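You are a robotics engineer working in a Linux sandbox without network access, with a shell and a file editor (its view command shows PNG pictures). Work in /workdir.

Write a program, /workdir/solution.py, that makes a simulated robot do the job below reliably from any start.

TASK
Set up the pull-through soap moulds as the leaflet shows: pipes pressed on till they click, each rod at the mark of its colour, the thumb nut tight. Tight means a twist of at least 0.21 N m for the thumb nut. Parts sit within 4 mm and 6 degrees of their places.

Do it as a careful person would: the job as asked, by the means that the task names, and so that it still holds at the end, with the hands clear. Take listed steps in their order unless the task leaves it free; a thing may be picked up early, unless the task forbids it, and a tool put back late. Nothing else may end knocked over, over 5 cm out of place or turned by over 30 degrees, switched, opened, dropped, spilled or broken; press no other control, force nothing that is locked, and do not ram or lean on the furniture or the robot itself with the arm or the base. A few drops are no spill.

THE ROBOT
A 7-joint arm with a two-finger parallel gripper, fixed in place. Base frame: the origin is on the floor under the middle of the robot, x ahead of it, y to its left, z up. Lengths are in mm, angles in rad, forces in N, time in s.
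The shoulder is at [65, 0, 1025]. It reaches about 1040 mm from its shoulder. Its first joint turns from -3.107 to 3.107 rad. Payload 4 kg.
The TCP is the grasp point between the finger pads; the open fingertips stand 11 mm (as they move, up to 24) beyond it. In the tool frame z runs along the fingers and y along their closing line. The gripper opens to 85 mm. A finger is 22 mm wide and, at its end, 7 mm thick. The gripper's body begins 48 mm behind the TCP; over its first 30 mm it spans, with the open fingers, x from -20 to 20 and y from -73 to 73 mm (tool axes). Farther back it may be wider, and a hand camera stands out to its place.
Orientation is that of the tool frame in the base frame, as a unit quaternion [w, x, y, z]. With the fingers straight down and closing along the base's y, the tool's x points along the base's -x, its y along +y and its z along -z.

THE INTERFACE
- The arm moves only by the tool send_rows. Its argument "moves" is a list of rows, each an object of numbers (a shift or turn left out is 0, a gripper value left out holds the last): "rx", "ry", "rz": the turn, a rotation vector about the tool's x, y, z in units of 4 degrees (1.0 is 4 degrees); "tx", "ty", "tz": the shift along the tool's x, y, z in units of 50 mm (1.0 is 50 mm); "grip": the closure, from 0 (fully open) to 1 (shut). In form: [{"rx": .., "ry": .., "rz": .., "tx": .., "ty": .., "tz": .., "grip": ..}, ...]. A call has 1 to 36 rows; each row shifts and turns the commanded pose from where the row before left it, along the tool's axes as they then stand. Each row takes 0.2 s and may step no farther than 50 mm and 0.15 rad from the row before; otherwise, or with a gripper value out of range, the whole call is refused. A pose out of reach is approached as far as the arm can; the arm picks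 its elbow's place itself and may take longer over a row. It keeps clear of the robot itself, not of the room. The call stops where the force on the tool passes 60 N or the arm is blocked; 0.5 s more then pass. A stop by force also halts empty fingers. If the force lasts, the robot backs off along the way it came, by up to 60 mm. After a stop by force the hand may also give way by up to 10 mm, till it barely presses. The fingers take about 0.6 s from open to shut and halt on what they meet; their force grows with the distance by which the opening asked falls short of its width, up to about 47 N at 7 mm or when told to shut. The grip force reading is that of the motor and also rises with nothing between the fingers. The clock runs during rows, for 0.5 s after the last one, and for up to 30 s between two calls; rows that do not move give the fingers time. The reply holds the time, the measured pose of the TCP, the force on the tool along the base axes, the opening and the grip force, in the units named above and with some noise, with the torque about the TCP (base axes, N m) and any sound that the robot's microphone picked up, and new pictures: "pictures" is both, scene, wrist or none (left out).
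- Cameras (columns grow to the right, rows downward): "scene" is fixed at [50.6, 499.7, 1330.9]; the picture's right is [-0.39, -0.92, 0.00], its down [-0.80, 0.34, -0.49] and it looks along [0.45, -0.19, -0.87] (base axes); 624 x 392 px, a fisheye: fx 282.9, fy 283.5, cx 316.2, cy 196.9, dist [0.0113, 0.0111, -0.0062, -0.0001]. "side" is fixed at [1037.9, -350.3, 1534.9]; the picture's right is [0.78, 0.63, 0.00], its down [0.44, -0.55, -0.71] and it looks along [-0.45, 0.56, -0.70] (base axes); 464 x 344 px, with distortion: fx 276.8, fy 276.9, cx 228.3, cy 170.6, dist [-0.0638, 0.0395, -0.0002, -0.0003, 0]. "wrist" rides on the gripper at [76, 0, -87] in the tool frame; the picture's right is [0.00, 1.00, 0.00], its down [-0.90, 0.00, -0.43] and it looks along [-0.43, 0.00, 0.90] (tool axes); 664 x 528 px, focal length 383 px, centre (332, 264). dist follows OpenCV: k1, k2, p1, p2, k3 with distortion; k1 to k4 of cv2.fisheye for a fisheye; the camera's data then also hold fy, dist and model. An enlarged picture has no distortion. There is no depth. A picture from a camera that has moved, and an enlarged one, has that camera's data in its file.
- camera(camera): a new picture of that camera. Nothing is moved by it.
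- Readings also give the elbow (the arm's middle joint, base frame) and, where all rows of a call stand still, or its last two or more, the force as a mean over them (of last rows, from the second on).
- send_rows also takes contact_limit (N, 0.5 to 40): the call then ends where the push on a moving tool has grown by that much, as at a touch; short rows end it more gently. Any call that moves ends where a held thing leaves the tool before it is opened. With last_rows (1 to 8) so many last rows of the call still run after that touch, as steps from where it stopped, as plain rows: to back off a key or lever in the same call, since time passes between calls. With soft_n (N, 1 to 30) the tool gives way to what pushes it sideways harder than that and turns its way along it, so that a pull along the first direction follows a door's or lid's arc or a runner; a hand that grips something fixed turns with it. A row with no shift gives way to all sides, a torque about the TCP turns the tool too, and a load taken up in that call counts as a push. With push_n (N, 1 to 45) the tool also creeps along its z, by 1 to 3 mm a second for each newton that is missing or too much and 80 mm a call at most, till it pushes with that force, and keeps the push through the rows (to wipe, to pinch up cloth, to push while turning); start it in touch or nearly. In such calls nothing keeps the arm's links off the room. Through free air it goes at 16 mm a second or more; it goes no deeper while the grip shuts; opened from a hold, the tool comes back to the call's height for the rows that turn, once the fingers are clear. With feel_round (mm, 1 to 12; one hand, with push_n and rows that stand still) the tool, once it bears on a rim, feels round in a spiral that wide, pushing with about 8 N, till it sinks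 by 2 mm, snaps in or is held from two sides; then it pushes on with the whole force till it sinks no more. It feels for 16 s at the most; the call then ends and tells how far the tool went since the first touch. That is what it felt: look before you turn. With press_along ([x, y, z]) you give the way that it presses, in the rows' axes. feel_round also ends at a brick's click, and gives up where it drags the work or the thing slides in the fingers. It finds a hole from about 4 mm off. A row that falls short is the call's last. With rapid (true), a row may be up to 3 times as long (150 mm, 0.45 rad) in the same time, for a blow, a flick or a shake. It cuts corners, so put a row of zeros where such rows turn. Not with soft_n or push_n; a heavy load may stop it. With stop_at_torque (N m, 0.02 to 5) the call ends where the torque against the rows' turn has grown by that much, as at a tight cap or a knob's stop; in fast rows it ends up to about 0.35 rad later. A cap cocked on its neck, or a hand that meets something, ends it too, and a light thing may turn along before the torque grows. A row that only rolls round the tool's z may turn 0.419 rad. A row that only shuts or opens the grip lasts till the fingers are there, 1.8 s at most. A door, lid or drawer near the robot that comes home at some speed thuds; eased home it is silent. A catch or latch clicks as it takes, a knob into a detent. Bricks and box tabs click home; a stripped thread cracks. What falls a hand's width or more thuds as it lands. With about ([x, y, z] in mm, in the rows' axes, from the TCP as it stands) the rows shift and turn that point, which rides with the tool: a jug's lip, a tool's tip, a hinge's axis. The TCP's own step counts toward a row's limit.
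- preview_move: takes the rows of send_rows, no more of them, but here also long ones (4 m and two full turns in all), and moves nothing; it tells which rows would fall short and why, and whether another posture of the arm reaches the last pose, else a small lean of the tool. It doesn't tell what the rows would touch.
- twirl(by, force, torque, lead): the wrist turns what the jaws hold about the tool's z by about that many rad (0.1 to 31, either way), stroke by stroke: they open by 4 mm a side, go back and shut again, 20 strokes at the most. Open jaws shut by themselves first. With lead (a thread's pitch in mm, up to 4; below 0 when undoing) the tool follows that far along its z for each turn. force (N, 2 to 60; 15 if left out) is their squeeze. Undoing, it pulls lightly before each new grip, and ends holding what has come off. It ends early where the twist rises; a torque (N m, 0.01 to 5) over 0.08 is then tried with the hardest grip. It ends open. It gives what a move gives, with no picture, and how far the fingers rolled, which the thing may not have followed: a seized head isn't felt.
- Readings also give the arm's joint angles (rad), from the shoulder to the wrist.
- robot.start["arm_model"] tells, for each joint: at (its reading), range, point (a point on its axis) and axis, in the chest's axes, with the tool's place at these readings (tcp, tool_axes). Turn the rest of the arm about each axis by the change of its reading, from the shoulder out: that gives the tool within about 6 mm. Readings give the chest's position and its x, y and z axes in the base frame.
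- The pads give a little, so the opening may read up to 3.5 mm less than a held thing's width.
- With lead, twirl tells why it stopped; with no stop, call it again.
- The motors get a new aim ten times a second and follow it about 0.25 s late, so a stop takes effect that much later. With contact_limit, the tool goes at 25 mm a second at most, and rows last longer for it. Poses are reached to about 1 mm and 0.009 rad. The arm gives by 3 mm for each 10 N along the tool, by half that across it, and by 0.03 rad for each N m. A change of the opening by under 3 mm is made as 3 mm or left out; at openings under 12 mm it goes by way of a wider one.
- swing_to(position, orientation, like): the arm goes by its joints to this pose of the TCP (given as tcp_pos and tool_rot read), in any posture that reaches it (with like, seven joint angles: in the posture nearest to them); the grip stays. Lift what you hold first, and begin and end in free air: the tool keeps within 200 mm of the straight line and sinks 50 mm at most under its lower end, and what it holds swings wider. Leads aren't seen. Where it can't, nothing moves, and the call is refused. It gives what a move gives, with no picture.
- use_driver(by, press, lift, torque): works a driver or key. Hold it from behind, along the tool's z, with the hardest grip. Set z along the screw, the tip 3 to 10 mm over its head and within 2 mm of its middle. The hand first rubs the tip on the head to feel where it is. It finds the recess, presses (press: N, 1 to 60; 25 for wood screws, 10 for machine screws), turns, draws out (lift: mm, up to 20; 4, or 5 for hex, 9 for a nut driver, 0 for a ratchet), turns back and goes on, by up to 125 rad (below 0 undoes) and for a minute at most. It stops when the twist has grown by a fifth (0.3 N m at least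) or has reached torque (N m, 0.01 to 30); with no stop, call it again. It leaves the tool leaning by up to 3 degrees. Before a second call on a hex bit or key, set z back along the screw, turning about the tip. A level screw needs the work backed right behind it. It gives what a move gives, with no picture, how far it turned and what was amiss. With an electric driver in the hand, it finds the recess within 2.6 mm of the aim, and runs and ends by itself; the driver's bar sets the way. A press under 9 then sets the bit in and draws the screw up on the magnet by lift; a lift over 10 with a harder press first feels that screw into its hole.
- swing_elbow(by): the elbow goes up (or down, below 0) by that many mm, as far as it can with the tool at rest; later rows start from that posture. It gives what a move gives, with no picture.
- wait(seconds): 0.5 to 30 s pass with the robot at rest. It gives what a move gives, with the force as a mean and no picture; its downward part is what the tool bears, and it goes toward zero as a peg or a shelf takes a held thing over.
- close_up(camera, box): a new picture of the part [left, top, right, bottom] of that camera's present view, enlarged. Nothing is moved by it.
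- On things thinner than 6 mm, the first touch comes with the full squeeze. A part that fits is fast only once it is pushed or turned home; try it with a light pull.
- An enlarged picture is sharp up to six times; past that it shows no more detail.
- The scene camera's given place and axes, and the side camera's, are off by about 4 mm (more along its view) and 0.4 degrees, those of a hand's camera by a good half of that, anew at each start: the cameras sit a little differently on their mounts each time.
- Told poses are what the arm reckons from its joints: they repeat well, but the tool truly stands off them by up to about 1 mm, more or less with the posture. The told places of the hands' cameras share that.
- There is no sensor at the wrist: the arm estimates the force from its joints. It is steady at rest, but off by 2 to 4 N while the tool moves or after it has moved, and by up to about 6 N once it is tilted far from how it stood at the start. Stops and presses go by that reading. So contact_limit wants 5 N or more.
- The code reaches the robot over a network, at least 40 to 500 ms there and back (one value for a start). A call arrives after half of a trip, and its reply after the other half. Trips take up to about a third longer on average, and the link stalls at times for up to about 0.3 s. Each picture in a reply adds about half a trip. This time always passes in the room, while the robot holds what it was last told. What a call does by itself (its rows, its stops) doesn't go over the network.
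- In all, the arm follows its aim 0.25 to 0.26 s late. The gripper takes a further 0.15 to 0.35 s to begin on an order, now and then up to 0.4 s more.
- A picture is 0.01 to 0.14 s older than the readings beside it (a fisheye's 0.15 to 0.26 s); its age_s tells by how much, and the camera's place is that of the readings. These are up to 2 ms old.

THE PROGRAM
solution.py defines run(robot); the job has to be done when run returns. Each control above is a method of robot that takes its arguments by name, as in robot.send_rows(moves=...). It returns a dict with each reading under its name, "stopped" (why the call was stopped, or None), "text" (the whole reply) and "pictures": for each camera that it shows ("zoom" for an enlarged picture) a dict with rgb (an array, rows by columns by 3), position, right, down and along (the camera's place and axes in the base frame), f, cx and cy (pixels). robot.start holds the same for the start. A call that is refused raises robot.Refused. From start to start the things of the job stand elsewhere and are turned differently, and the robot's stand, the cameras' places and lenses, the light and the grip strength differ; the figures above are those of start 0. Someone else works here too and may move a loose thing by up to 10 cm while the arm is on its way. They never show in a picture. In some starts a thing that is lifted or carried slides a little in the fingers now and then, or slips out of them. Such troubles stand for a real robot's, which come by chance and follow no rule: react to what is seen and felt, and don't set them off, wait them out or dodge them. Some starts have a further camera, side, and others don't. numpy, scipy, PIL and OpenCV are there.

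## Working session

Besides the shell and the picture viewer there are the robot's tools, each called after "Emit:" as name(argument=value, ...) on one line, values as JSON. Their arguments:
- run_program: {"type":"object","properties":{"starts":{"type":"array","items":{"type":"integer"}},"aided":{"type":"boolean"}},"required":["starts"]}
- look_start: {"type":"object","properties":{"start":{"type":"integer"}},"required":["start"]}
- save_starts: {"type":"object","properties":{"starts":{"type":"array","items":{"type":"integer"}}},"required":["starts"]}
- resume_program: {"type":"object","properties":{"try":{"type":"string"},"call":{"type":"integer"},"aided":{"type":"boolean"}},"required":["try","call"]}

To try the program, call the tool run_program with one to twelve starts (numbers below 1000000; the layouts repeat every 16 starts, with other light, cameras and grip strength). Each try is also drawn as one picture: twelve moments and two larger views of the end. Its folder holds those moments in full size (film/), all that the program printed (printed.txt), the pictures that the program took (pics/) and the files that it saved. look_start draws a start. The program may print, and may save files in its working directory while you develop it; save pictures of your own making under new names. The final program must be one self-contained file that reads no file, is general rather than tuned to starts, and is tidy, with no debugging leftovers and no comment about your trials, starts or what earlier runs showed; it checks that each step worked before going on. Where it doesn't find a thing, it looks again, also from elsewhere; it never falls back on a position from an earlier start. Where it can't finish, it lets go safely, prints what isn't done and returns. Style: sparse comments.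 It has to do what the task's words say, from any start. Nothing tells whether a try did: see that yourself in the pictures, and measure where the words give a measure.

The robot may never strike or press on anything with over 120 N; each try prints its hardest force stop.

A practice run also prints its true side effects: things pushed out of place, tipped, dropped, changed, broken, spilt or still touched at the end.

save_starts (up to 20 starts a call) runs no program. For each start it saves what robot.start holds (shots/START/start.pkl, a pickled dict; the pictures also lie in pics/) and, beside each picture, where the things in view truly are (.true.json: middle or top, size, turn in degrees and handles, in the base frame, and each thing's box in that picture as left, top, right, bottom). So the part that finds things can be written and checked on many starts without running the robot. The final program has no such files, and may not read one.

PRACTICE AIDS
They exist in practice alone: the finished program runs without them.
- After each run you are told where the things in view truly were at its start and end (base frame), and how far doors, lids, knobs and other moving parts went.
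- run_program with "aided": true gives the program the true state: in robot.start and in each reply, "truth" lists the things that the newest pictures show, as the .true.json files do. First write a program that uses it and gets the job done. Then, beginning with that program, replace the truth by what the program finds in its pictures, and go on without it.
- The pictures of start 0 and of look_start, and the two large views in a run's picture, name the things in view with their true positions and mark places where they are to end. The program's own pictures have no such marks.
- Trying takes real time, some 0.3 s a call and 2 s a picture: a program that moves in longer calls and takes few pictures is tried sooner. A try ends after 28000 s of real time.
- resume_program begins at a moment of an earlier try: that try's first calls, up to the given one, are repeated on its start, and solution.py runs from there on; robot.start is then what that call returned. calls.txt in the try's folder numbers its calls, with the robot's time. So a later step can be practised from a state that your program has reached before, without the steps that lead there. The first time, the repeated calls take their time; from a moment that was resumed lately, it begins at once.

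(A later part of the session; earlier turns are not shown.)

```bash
        print("Done: pipes clicked on, rods at their marks, yoke on, thumb nut tight.")
    except (GivenUp, Trouble, robot.Refused) as reason:
        print(f"Stopped: {reason}. Not done:", ", ".join(kind for kind, _ in job.undone()))
    finally:
        job.withdraw()
E
sed -i 's/^import functools/import contextlib\nimport functools/' src/a_shapes.py
cat > dev.py <<'E'


# ==== dev hooks
import pickle, time, traceback, builtins, glob, os
np.set_printoptions(precision=1, suppress=True, linewidth=170)
TRUTH = [None]; LOG = open('log.txt', 'w'); NV = [0]; T0 = time.time(); ARM = [None]
def log(*a):
    LOG.write('%6.1f ' % (ARM[0].reply['t'] if ARM[0] else 0) + ' '.join(('%.2f' % x if isinstance(x, (float, np.floating)) else str(x)) for x in a) + '\n'); LOG.flush()
def true_of(x):
    T = TRUTH[0]
    if not T or x.lost: return ''
    T = T['things'] if isinstance(T, dict) else T
    c = apply(x.frame, UP * LENGTHS[x.kind] / 2)
    T = [t for t in T if x.kind in t['name'] and x.colour in t['name'] and 'board' not in t['name'] and (x.kind != 'pipe' or t['name'] == 'clear pipe')]
    if not T: return ''
    t = min(T, key=lambda t: norm(c - t['centre']))
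    return f" err{c - t['centre']} T{t['tilt']}"
def brief(x):
    if isinstance(x, Thing): return f'<{x.name}{" LOST" * x.lost} {x.middle} t{tilt(x.frame):.1f} s{x.score:.2f}{true_of(x)}>'
    if isinstance(x, np.ndarray): return str(x[:3, 3]) if x.shape == (4, 4) else str(x) if x.size < 8 else '..'
    if isinstance(x, View): return f'v{x.number}'
    if isinstance(x, (list, tuple)):
        if len(x) > 3 and isinstance(x[0], View): return f'v{x[0].number}-{x[-1].number}'
        return '[' + ' '.join(brief(y) for y in x[:10]) + ']'
    if isinstance(x, dict): return f"tcp {np.array(x['tcp_pos'])} F {np.array(x['wrist_force'])}" if 'tcp_pos' in x else '{}'
    if isinstance(x, (float, np.floating)): return '%.2f' % x
    return str(x)[:40]
def trace(cls, *names, n_args=9):
    for n in names:
        def make(n, f):
            def g(self, *a, **k):
                try: r = f(self, *a, **k)
                except Trouble as e:
                    log('!!', n, brief(a[:n_args]), f'v{NV[0]-1}'); raise
                log(n, brief(a[:n_args]), '->', brief(r), f'v{NV[0]-1}'); return r
            return g
        setattr(cls, n, make(n, getattr(cls, n)))
_note = Arm.note
def note(self, r):
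    ARM[0] = self
    try: _note(self, r)
    finally:
        extra = {k: r[k] for k in r if k not in ('stopped', 'text', 't', 'tcp_pos', 'tool_rot', 'wrist_force', 'wrist_torque', 'grip_width', 'grasp_force', 'joint angles', 'elbow', 'pictures', 'truth', 'arm_model', 'chest position', 'chest axes', 'mean force') and not k.startswith(('joints allow', 'stopped'))}
        if r.get('stopped') or extra or 'out of reach' in r['text']: log('   reply', (r.get('stopped') or '').replace('the force on the tool changed by as much as was asked', 'touch').split('; the commanded')[0], extra, 'tcp', self.tool[:3, 3], 'F', self.force, 'w', self.opening, 'REACH' if 'out of reach' in r['text'] else '')
        open('replies.txt', 'a').write(r['text'] + '\n\n')
    return r
Arm.note = note
_vinit = View.__init__
def vinit(self, picture, tool, opening, lens):
    _vinit(self, picture, tool, opening, lens); self.number = NV[0]; NV[0] += 1
    a = ARM[0]; T = a.room.things
    pic = dict(picture); pic['rgb'] = cv2.imencode('.png', picture['rgb'], [cv2.IMWRITE_PNG_COMPRESSION, 1])[1]
    pickle.dump(dict(truth=TRUTH[0], pic=pic, tool=tool, w=opening, error=lens.error, woods=lens.woods, things=[(t.kind, t.frame, t.colour, t.fitted) for t in T], held=T.index(a.held) if a.held in T else None, in_hand=a.in_hand), open(f'view{self.number:03d}.pkl', 'wb'))
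View.__init__ = vinit
trace(Eyes, 'seek', 'place', n_args=1)
trace(Eyes, 'recognise', n_args=0)
trace(Arm, 'push', 'twirl')
trace(Job, 'set_down', 'put_away', 'lower', 'check_seat')
_pick = Job.pick
def pick(self, thing, seat, tool, in_hand):
    log('PICK', brief(thing), 'pitch', pitch_of(in_hand), 'w', width_in(thing.kind, in_hand), 'lean', 180 - tilt(tool), 'ytilt', tool[2, 1]); return _pick(self, thing, seat, tool, in_hand)
Job.pick = pick
_search = search
def search(*a):
    r = _search(*a); log('search', a[0], a[1], brief(a[2]), brief(r)); return r
_inf = Eyes.in_fingers
def inf(self):
    a = self.arm; old = a.in_hand.copy(); r = _inf(self); c = UP * LENGTHS[a.held.kind] / 2
    log('in_fingers', f'v{NV[0]-1}', brief(a.held), 'd', apply(a.in_hand, c) - apply(old, c), 'rot', np.degrees(np.cross(old[:3, 2], a.in_hand[:3, 2])), 'w', a.opening); return r
Eyes.in_fingers = inf
_cal = Eyes.calibrate
def cal(self, views):
    _cal(self, views); log('calibrated', self.lens.error[:3, 3], np.degrees(rotvec(self.lens.error[:3, :3])).round(2).tolist(), 'level', self.room.level, self.marks)
Eyes.calibrate = cal

class Proxy:
    def __init__(s, r): s._r = r; s.n = 0
    def __getattr__(s, k):
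        f = getattr(s._r, k)
        if k in ('start', 'Refused'): return f
        def g(**a):
            s.n += 1
            try: r = f(**a)
            except s._r.Refused as e: log('REFUSED', k, str(e)[:150]); raise
            if r.get('truth'): TRUTH[0] = r['truth']
            return r
        return g
def save_state(job, name):
    e, r, a = job.eyes, job.room, job.arm; al = [r.stand, r.leaflet, *r.parts]
    pickle.dump(dict(room={k: v for k, v in vars(r).items() if k not in ('stand', 'leaflet', 'parts')}, things=[vars(t) for t in al], lens=vars(e.lens), marks=e.marks, aim=a.aim, joints=a.joints, opening=a.opening, held=al.index(a.held) if a.held else None, in_hand=a.in_hand), open(f'state_{name}.pkl', 'wb'))
def load_state(job, d):
    r, a = job.room, job.arm; vars(r).update(d['room']); al = [Thing(**t) for t in d['things']]; r.stand, r.leaflet, *r.parts = al
    vars(job.eyes.lens).update(d['lens']); job.eyes.marks = d['marks']; a.aim = d['aim']; a.in_hand = d['in_hand']; a.held = None if d['held'] is None else al[d['held']]
_adv = Job.advance
def adv(self, slot):
    n = self.arm.robot.n; save_state(self, n); log('==', slot, 'call', n, 'real %.0f cpu %.0f' % (time.time() - T0, time.process_time())); return _adv(self, slot)
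Job.advance = adv
_run = run
def run(robot):
    if robot.start['t'] > 1:
        num, name = open('/workdir/resume.txt').read().split()
        d = pickle.load(open(glob.glob(f'/workdir/runs/{num}*')[0] + f'/state_{name}.pkl', 'rb'))
        Job.begin = lambda self: load_state(self, d)
    said = []
    globals()['print'] = lambda *a: (said.append(' '.join(map(str, a))), log('PRINT', *a))
    try: _run(Proxy(robot))
    except Exception as e:
        log(traceback.format_exc()); said.append('CRASH ' + repr(e))
    builtins.print(' | '.join(s.replace('the ', '').replace(' is not where it was', ' moved?').replace(' has slipped out of fingers', ' slipped') for s in said)[-600:])
E
python - <<'E'
p='/workdir/src/f_job.py';s=open(p).read()
s=s.replace('''    def do(self):
        self.arm.line(shift(z=1130 - self.arm.aim[2, 3]) @ self.arm.aim)
        self.eyes.survey()
''','''    def begin(self):
        self.rise(1130 - self.arm.aim[2, 3])
        self.eyes.survey()

    def do(self):
        self.begin()
''')
open(p,'w').write(s)
E
sh mk.sh dev.py; python -c "import solution"; rm -f log.txt; python -m pyflakes solution.py 2>&1 | head
```

```text
python3.13: No module named pyflakes
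```

```bash
cd /workdir; ls; wc -l src/*.py; cat mk.sh; cat src/a_shapes.py
```

```text
c1.py
data
dev.py
devlib.py
dv.py
e1.py
e2.py
e3.py
e4.py
g1.py
g2.py
g3.py
g4.py
geo.py
lab.py
lg.sh
mk.sh
mont.py
o1.txt
o2.txt
par.sh
pics
runs
shots
solution.py
src
src_old1
start0
sv.py
t1.py
t10.py
t11.py
t12.py
t13.py
t14.py
t15.py
t16.py
t2.py
t3.py
t4.py
t5.py
t6.py
t7.py
t8.py
t9.py
t9d.py
truth_util.py
v
  231 src/a_shapes.py
  301 src/b_arm.py
  376 src/c_vision.py
  253 src/d_eyes.py
  156 src/e_plan.py
  329 src/f_job.py
 1646 total
#!/bin/bash
# mk.sh [extra files]: concatenates src/*.py and the extras into solution.py
cd /workdir; cat src/*.py "$@" > solution.py
"""Sets up the pull-through soap moulds: bungs, pipes, rods, yoke, thumb nut.

Lengths are in mm. A pose is a 4x4 matrix. A part's frame has its origin in the
middle of its underside and z along its axis, as it stands in the finished mould.
"""
import contextlib
import functools
import itertools
from dataclasses import dataclass

import cv2
import numpy as np
from numpy.linalg import inv, norm
from scipy.spatial.transform import Rotation

UP = np.array([0.0, 0.0, 1.0])
THIRDS = np.radians([0, 120, 240])
COLOURS = ("brown", "pink", "green")

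BENCH_GUESS = 740.0
BOARD = 8.0
STAND_TOP, SOCKET_FLOOR, SOCKET_RING = 24.0, 18.0, 58.0
SHOULDER_Z, STUD_TOP, PITCH = 155.0, 183.0, 1.25


class Trouble(Exception):
    """A step did not work out."""


class NoWay(Trouble):
    """The arm cannot get to a pose."""


class Slipped(Trouble):
    """The held thing has left the fingers."""


class GivenUp(Exception):
    """The job cannot be finished."""


# ---------------------------------------------------------------- poses

def pose(turn=None, at=(0, 0, 0)):
    out = np.eye(4)
    if turn is not None:
        out[:3, :3] = turn
    out[:3, 3] = at
    return out


def shift(x=0.0, y=0.0, z=0.0):
    return pose(at=(x, y, z))


def spin(axis, angle):
    i, j = {"x": (1, 2), "y": (2, 0), "z": (0, 1)}[axis]
    out = np.eye(4)
    out[i, i] = out[j, j] = np.cos(angle)
    out[j, i], out[i, j] = np.sin(angle), -np.sin(angle)
    return out


def apply(frame, points):
    return np.asarray(points, float) @ frame[:3, :3].T + frame[:3, 3]


def unit(v):
    return v / (norm(v, axis=-1, keepdims=True) + 1e-12)


def heading(angle):
    return np.stack([np.cos(angle), np.sin(angle), np.zeros_like(angle)], -1)


def rotvec(turn):
    return Rotation.from_matrix(turn).as_rotvec()


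def turn_of(vector):
    return Rotation.from_rotvec(vector).as_matrix()


def blend(a, b, share):
    turn = a[:3, :3] @ turn_of(share * rotvec(a[:3, :3].T @ b[:3, :3]))
    return pose(turn, a[:3, 3] + share * (b[:3, 3] - a[:3, 3]))


def tilt(frame):
    return np.degrees(np.arccos(np.clip(frame[2, 2], -1, 1)))


def levelled(frame):
    """The frame turned the shortest way till its z points up."""
    axis = unit(np.cross(frame[:3, 2], UP))
    return pose(turn_of(axis * np.radians(tilt(frame))) @ frame[:3, :3], frame[:3, 3])


def squared(frame):
    """The frame turned about its z till its y lies level."""
    return frame @ spin("z", np.arctan2(frame[2, 1], frame[2, 0]))


# ---------------------------------------------------------------- solids

def cylinder(radius, z0, z1, x=0.0, y=0.0):
    """A solid: middle, half sizes, turn about z, and whether it is round."""
    return [x, y, (z0 + z1) / 2, radius, radius, (z1 - z0) / 2, 0, 1]


def box(x0, x1, y0, y1, z0, z1, angle=0.0):
    middle = apply(spin("z", angle), [(x0 + x1) / 2, (y0 + y1) / 2, (z0 + z1) / 2])
    return [*middle, abs(x1 - x0) / 2, abs(y1 - y0) / 2, abs(z1 - z0) / 2, angle, 0]


def in_axes_of(solids, v):
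    c, s = np.cos(solids[:, 6]), np.sin(solids[:, 6])
    return v[..., 0] * c + v[..., 1] * s, v[..., 1] * c - v[..., 0] * s, v[..., 2] + 0 * c


def distance(solids, points):
    """The least signed distance of the points from the solids."""
    if not len(points):
        return np.inf
    x, y, z = in_axes_of(solids, points[:, None] - solids[:, :3])
    is_round = solids[:, 7] > 0
    gaps = np.stack([np.where(is_round, np.hypot(x, y), abs(x)) - solids[:, 3],
                     np.where(is_round, -1e3, abs(y) - solids[:, 4]), abs(z) - solids[:, 5]])
    return float((norm(np.maximum(gaps, 0), axis=0) + np.minimum(gaps.max(0), 0)).min())


def shadowed(solids, points, eye, inset=0.5):
    """Which points the solids hide from the eye."""
    start = in_axes_of(solids, points[:, None] - solids[:, :3])
    way = [w + 1e-9 for w in in_axes_of(solids, (eye - points)[:, None])]
    half = solids[:, 3:6].T - inset
    ends = np.sort([[(k * h - s) / w for s, w, h in zip(start, way, half)] for k in (-1, 1)], 0)
    enter, leave = ends[0].max(0), ends[1].min(0)
    a, b = way[0] ** 2 + way[1] ** 2, start[0] * way[0] + start[1] * way[1]
    root = np.sqrt(np.maximum(b * b - a * (start[0] ** 2 + start[1] ** 2 - half[0] ** 2), 0))
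    is_round = solids[:, 7] > 0
    enter = np.where(is_round, np.maximum(enter, (-b - root) / a), enter)
    leave = np.where(is_round, np.minimum(leave, (-b + root) / a), leave)
    return (np.maximum(enter, 0) < np.minimum(leave, 1)).any(1)


def skin(solids, step=8.0):
    """Points spread over the surfaces of the solids."""
    out = []
    for *middle, hx, hy, hz, angle, is_round in solids:
        xs, ys, zs = (np.linspace(-h, h, int(2 * h / step) + 2) for h in (hx, hy, hz))
        grid = np.stack(np.meshgrid(xs, ys, zs), -1).reshape(-1, 3)
        if is_round:
            ring = hx * heading(np.linspace(0, 2 * np.pi, int(8 * hx / step) + 5)[:-1])
            caps = grid[(abs(grid[:, 2]) == hz) & (norm(grid[:, :2], axis=1) < hx)]
            grid = np.vstack([caps] + [ring + UP * z for z in zs])
        else:
            grid = grid[(abs(grid) == (hx, hy, hz)).any(1)]
        out.append(apply(shift(*middle) @ spin("z", angle), grid))
    return np.vstack(out)


SOLIDS = {kind: np.array(solids, float) for kind, solids in {
    "stand": [cylinder(106, 0, SOCKET_FLOOR), cylinder(8, SOCKET_FLOOR, SHOULDER_Z),
              cylinder(4, SHOULDER_Z, STUD_TOP), cylinder(106, SOCKET_FLOOR, STAND_TOP)],
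    "bung": [cylinder(28, 0, 18), cylinder(24.7, 18, 27), cylinder(22, 27, 30)],
    "pipe": [cylinder(28, 0, 120)],
    "rod": [cylinder(24, 0, 4), cylinder(2.5, 4, 104), cylinder(6, 104, 145), cylinder(3, 145, 149)],
    "yoke": [box(0, 92, -12, 12, 0, 12, a) for a in THIRDS],
    "nut": [cylinder(9, 0, 7), cylinder(16, 7, 20)],
    "leaflet": [box(-210, 210, 0.577 * z - 6, 190, z, z + 33) for z in range(0, 264, 33)],
}.items()}
SKINS = {kind: skin(solids, 24 if kind == "leaflet" else 8) for kind, solids in SOLIDS.items()}

WIDTHS = {"bung": 56.0, "pipe": 56.0, "rod": 12.0, "yoke": 24.0, "nut": 33.0}
STEM = 5.0
LENGTHS = {kind: points[:, 2].max() for kind, points in SKINS.items()}


@dataclass(eq=False)
class Thing:
    kind: str
    frame: np.ndarray
    colour: str = ""
    fitted: tuple = ()
    lost: bool = False
    clicked: bool = False
    score: float = 0.0
    failures: int = 0

    @property
    def name(self):
        return f"{self.colour} {self.kind}".strip()

    @property
    def middle(self):
        return apply(self.frame, UP * (30 if self.kind == "stand" else LENGTHS[self.kind] / 2))

    def at(self, frame):
        return Thing(self.kind, frame, self.colour)

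    def cloud(self):
        return apply(self.frame, SKINS[self.kind])


# ---------------------------------------------------------------- the hand

FULL_OPEN = 85.0


def fingertip(opening):
    """How far the fingertips stand beyond the TCP."""
    return np.sqrt(57.15 ** 2 - (opening / 2 - 6) ** 2) - 32.6


def hand_solids(opening):
    y, tip = opening / 2, fingertip(opening)
    solids = []
    for side in (-1, 1):
        solids += [box(-11, 11, side * y, side * (y + 8), tip - 14, tip),
                   box(-11, 11, side * y, side * (y + 14), tip - 38, tip - 14),
                   box(-16, 16, side * (y - 3), side * (y + 26), tip - 50, tip - 38),
                   box(-20, 20, side * (y * 0.6 - 3), side * (y * 0.6 + 48), tip - 64, tip - 50)]
    solids += [box(-20, 20, -63 - y / 4, 63 + y / 4, -92, -48), cylinder(38, -310, -92),
               box(-54, -33, -20, 20, -120, -80), box(35, 98, -22, 22, -122, -76),
               box(30, 75, -47, 47, -160, -132)]
    return np.array(solids, float)


def corners(solids):
    return skin(solids, 1e3)
```

```bash
cd /workdir; cat src/b_arm.py
```

```text
# ---------------------------------------------------------------- kinematics

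SHOULDER = np.array([60.0, 0.0, 1025.0])
UPPER_ARM, FOREARM, HAND = 420.8, 314.3, 309.5
REACH = 724.0
OVER_ALL = 205.0
JOINT_ROOM = np.array([2.9, 2.05, 2.9, 2.42, 2.9, 1.93, 2.85])
SWIVELS = np.array([0, -0.2, 0.2, -0.4, 0.4, -0.6, 0.6, -0.8, 0.8])
OWN_BODY = np.array([cylinder(25, 700, 1500, -60, 170), box(-50, 25, 100, 240, 1475, 1535),
                     box(-120, 160, -130, 220, 600, 745)], float)
OWN_COLUMN = np.array([cylinder(55, 740, 1090, *SHOULDER[:2])], float)


def bearing(point):
    return np.arctan2(point[1] - SHOULDER[1], point[0] - SHOULDER[0])


def radius_of(point):
    return norm(np.asarray(point)[:2] - SHOULDER[:2])


def forward(q):
    """The tool's pose, and points along the arm from the shoulder to the TCP."""
    upper = shift(*SHOULDER) @ spin("z", q[0]) @ spin("y", q[1]) @ shift(z=UPPER_ARM)
    lower = upper @ spin("z", -q[2]) @ spin("y", q[3]) @ shift(z=FOREARM)
    tool = lower @ spin("z", -q[4]) @ spin("y", q[5]) @ spin("z", np.pi - q[6]) @ shift(z=HAND)
    joints = [SHOULDER, upper[:3, 3], lower[:3, 3], tool[:3, 3]]
    return tool, np.vstack([np.linspace(a, b, 7) for a, b in zip(joints, joints[1:])])


def clear_of_itself(q):
    spine = forward(q)[1]
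    return (distance(OWN_BODY[:2], spine) > 80 and distance(OWN_BODY[2:], spine) > 40
            and distance(OWN_COLUMN, spine[14:]) > 75)


def roll_pitch_roll(m):
    first = np.arctan2(m[1, 2], m[0, 2])
    for a in (first, first - np.copysign(np.pi, first)):
        rest = spin("z", -a)[:3, :3] @ m[:3, :3]
        yield a, np.arctan2(rest[0, 2], rest[2, 2]), np.arctan2(rest[1, 0], rest[1, 1])


def postures(tool):
    """Joint angles that reach the pose, those with the elbow highest first."""
    wrist = tool[:3, 3] - HAND * tool[:3, 2] - SHOULDER
    span = norm(wrist)
    if not 280 < span < REACH:
        return
    elbow = np.arccos((span ** 2 - UPPER_ARM ** 2 - FOREARM ** 2) / (2 * UPPER_ARM * FOREARM))
    pitch = (np.arctan2(norm(wrist[:2]), wrist[2])
             - np.arctan2(FOREARM * np.sin(elbow), UPPER_ARM + FOREARM * np.cos(elbow)))
    upright = spin("z", np.arctan2(wrist[1], wrist[0])) @ spin("y", pitch)
    for swivel in SWIVELS:
        upper = pose(turn_of(wrist / span * swivel)) @ upright
        a, b, c = min(roll_pitch_roll(upper), key=lambda e: abs(e[2]))
        rest = (upper @ spin("y", elbow))[:3, :3].T @ tool[:3, :3] * (-1, -1, 1)
        for d, e, f in sorted(roll_pitch_roll(rest), key=lambda e: abs(e[0])):
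            q = np.array([a, b, -c, elbow, -d, e, -f])
            if (abs(q) < JOINT_ROOM).all() and abs(e) > 0.2 and abs(d) < 2.2 and clear_of_itself(q):
                yield q


def posture(tool):
    return next(postures(tool), None)


def within_reach(tool):
    """The pose, drawn level towards the robot as far as its reach asks."""
    wrist = tool[:3, 3] - HAND * tool[:3, 2] - SHOULDER
    room = np.sqrt(max((REACH - 4) ** 2 - wrist[2] ** 2, 0))
    return shift(*(-unit(wrist[:2]) * max(norm(wrist[:2]) - room, 0))) @ tool


def hand_pose(at, azimuth, lean, roll=0.0):
    """Fingers down and leaning outward; with no roll the camera is on the outer side."""
    return (shift(*at) @ spin("z", azimuth) @ spin("y", -np.radians(lean))
            @ spin("z", np.radians(roll)) @ spin("x", np.pi))


# ---------------------------------------------------------------- the room

PARTS = [("yoke", "", 1), ("bung", "", 3), *(("rod", c, 1) for c in COLOURS), ("nut", "", 1), ("pipe", "", 3)]


class Room:
    """What stands on and around the bench; up to the height `unknown` there may be more."""

    def __init__(self):
        self.level = BENCH_GUESS
        self.unknown = 280.0
        self.stand, self.leaflet = (Thing(kind, np.eye(4), lost=True) for kind in ("stand", "leaflet"))
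        self.parts = [Thing(kind, np.eye(4), colour, lost=True)
                      for kind, colour, count in PARTS for _ in range(count)]
        self.walls = self.bare = self.spots = np.zeros((0, 3))
        self.flats = np.zeros((0, 8))

    @property
    def things(self):
        """All whose place is known."""
        return [t for t in (self.stand, self.leaflet, *self.parts) if not (t.lost or t.fitted and self.stand.lost)]

    def others(self, thing):
        return [t for t in self.things if t is not thing]

    def obstacles(self, but=()):
        return np.vstack([self.walls] + [t.cloud() for t in self.things if t not in but])

    def clearance(self, tool, opening, cloud, load=None):
        """How far the hand, and a load (kind, pose in the hand), keep from the cloud."""
        solids = hand_solids(opening)
        local = apply(inv(tool), cloud)
        local = local[(abs(local - (20, 0, -60)) < (190, 150, 280)).all(1)]
        gap = distance(solids, local[(abs(local - (20, 0, -140)) < (115, 110, 200)).all(1)])
        if load:
            gap = min(gap, distance(SOLIDS[load[0]], apply(inv(load[1]), local)))
        return gap

    def headroom(self, tool, opening, load=None):
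        points = corners(hand_solids(opening))
        if load:
            points = np.vstack([points, apply(load[1], SKINS[load[0]])])
        return apply(tool, points)[:, 2].min() - self.level - self.unknown

    def tip_room(self, tool, opening, but):
        """How far the corners of the hand keep from the bench and all that is on it."""
        points = apply(tool, corners(hand_solids(opening)))
        gaps = [points[:, 2].min() - self.level]
        near = self.flats[norm(self.flats[:, :2] - tool[:2, 3], axis=1) < 130]
        if len(near):
            gaps.append(distance(near, points[points[:, 2] < self.level + 30]))
        return min(gaps + [distance(SOLIDS[t.kind], apply(inv(t.frame), points))
                           for t in self.things if t is not but and norm(t.middle - tool[:3, 3]) < 260])

    def free_places(self, radius, thing):
        """Handy places on bare wood with that much room round them, the best first."""
        cells = (self.bare[:, :2] // 8).astype(int) + 200
        free = np.zeros((400, 400), np.uint8)
        free[tuple(cells.T)] = 1
        free[tuple((self.obstacles(but=[thing])[:, :2] // 8).astype(int).clip(-200, 199).T + 200)] = 0
        space = 8 * cv2.distanceTransform(free, cv2.DIST_L2, 5)[tuple(cells.T)] - 6
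        reach = norm((self.bare - SHOULDER)[:, :2], axis=1)
        merit = (np.minimum(space, radius + 55) - 0.4 * np.maximum(abs(reach - 450) - 110, 0)
                 - 0.04 * norm(self.bare - thing.middle, axis=1))
        places = []
        for k in np.argsort(-merit):
            if space[k] > radius and len(places) < 7 and all(norm(self.bare[k] - p) > 70 for p in places):
                places.append(self.bare[k])
        return places


# ---------------------------------------------------------------- the arm

class Arm:
    """Moves the robot, and keeps track of its aim and of what it holds."""

    def __init__(self, robot, room):
        self.robot, self.room = robot, room
        self.held, self.in_hand, self.heard = None, None, ""
        self.note(robot.start)
        self.aim = self.tool.copy()

    def note(self, reply):
        w, x, y, z = reply["tool_rot"]
        self.tool = pose(Rotation.from_quat([x, y, z, w]).as_matrix(), reply["tcp_pos"])
        self.joints = np.array(reply["joint angles"])
        self.opening = reply["grip_width"]
        self.force = np.array(reply["wrist_force"])
        self.torque = np.array(reply["wrist_torque"])
        self.reply = reply
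        self.heard += str(reply.get("heard", ""))
        if self.held:
            thing = self.held
            thing.frame = self.tool @ self.in_hand
            if "left the tool" in (reply["stopped"] or "") or self.opening < 1:
                self.aim, self.held, thing.lost = self.tool.copy(), None, True
                raise Slipped(f"the {thing.name} has slipped out of the fingers")
        return reply

    @property
    def load(self):
        return (self.held.kind, self.in_hand) if self.held else None

    def rows(self, moves, **options):
        return self.note(self.robot.send_rows(moves=moves, pictures="none", **options))

    def line(self, goal, step=30.0, **options):
        """Goes straight to the pose; tells whether it got there."""
        start = self.aim
        way, turn = goal[:3, 3] - start[:3, 3], rotvec(start[:3, :3].T @ goal[:3, :3])
        count = int(np.clip(np.ceil(max(norm(way) / step, norm(turn) / 0.1)), 1, 36))
        keys = ("tx", "ty", "tz", "rx", "ry", "rz")
        moves = []
        for k in range(count):
            along = blend(start, goal, k / count)[:3, :3].T @ way / 50
            moves.append(dict(zip(keys, (np.r_[along, np.degrees(turn) / 4] / count).tolist())))
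        reply = self.rows(moves, **options)
        if "out of reach" in reply["text"]:
            self.aim = self.tool.copy()
            return False
        if reply["stopped"]:
            share = (self.tool[:3, 3] - start[:3, 3]) @ way / (way @ way + 1e-9)
            self.aim = blend(start, goal, share) if norm(way) > 1 else self.tool.copy()
            return False
        self.aim = goal
        return True

    def push(self, force, seconds=2.4, **options):
        reply = self.rows([{}] * int(seconds / 0.2), push_n=force, **options)
        self.aim = self.tool.copy()
        return reply

    def twirl(self, by, torque):
        """Turns what is between the fingers; tells whether the twist has reached the torque."""
        reply = self.note(self.robot.twirl(by=by, force=15, torque=torque, lead=float(np.copysign(PITCH, by))))
        self.aim = self.tool.copy()
        return "torque asked for" in (reply["stopped"] or "")

    def grip(self, opening):
        closure = float(np.clip(1 - opening / FULL_OPEN, 0, 1))
        return self.rows([{"grip": closure}])

    def swing(self, goal, q):
        x, y, z, w = Rotation.from_matrix(goal[:3, :3]).as_quat().tolist()
        try:
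            reply = self.robot.swing_to(position=goal[:3, 3].tolist(), orientation=[w, x, y, z],
                                        like=q.tolist())
        except self.robot.Refused:
            return False
        self.note(reply)
        self.aim = self.tool.copy() if reply["stopped"] else goal
        if reply["stopped"]:
            raise Trouble(f"the arm was stopped on its way: {reply['stopped']}")
        return True

    def passable(self, tools, cloud, margin):
        room = self.room
        return all(room.headroom(t, self.opening, self.load) > margin
                   and room.clearance(t, self.opening, cloud, self.load) > margin for t in tools)

    def swing_is_clear(self, start, end, cloud):
        qs = np.linspace(start, end, int(abs(end - start).max() / 0.07) + 3)
        if not all(clear_of_itself(q) for q in qs[2:]):
            return False
        tools = [forward(q)[0] for q in qs]
        path = np.array([t[:3, 3] for t in tools])
        if min(path[0, 2], path[-1, 2]) - path[:, 2].min() > 30:
            return False
        if norm(path - np.linspace(path[0], path[-1], len(path)), axis=1).max() > 170:
            return False
        return self.passable(tools, cloud, 18)

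    def summit(self, low, height, cloud):
        """A pose that high over the bench, with room round it and a clear way down to the low one."""
        room = self.room
        top = shift(z=max(height - room.unknown - room.headroom(low, self.opening, self.load), 0)) @ low
        for aside, turn in [(0, 0), *itertools.product((35, 80), np.radians([0, 60, -60, 120, -120, 180]))]:
            high = within_reach(shift(*-aside * heading(bearing(low[:3, 3]) + turn)) @ top)
            if self.passable([high], cloud, 20) and posture(high) is not None:
                gaps = [room.clearance(blend(low, high, s), self.opening, cloud, self.load)
                        for s in np.linspace(0, 1, 12)]
                if min(gaps) > min(3, gaps[0] - 1):
                    return high

    def routes(self, goal, detours=24):
        """Ways to above the pose, over everything if possible: (lift, postures to swing through, end)."""
        cloud = self.room.obstacles(but=[self.held])
        legs = []
        for height in (OVER_ALL, OVER_ALL + 40, OVER_ALL + 90, 160, 110, 60, 20):
            lift, above = (self.summit(t, height, cloud) for t in (self.aim, goal))
            if lift is not None and above is not None:
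                first = min(postures(lift), key=lambda q: norm(q - self.joints))
                first = first if norm(lift - self.aim) > 1 else self.joints
                legs += [(lift, first, last, above) for last in itertools.islice(postures(above), 3)]
        bumps = np.random.default_rng(0).normal(size=(detours, 7)) * (0.3, 0.7, 1, 0.7, 1, 1, 0)
        for k, bump in enumerate(bumps):
            for lift, first, last, above in legs:
                stops = np.linspace(first, last, 2 if k == 0 else 4 - k % 2)
                stops[1:-1] += bump * 0.5 * (k > 2) * np.sqrt(k / detours)
                if (abs(stops[1:]) < JOINT_ROOM).all() and all(
                        self.swing_is_clear(a, b, cloud) for a, b in zip(stops, stops[1:])):
                    yield lift, stops[1:], above

    def hover(self, goal):
        """Goes through free air to where the pose lies clear below."""
        for _ in range(2):
            for lift, stops, above in itertools.islice(self.routes(goal), 4):
                if norm(lift - self.aim) > 1 and not self.line(lift):
                    break
                if abs(stops - self.joints).max() < 0.15 and self.line(above):
                    return
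                poses = [forward(q)[0] for q in stops[:-1]] + [above]
                if all(self.swing(t, q) for t, q in zip(poses, stops)):
                    return
        raise NoWay("found no way for the arm")

    def go(self, goal, step=30.0):
        if norm(goal - self.aim) > 0.01 and not self.line(goal, step):
            raise NoWay("the arm fell short of its aim")
```

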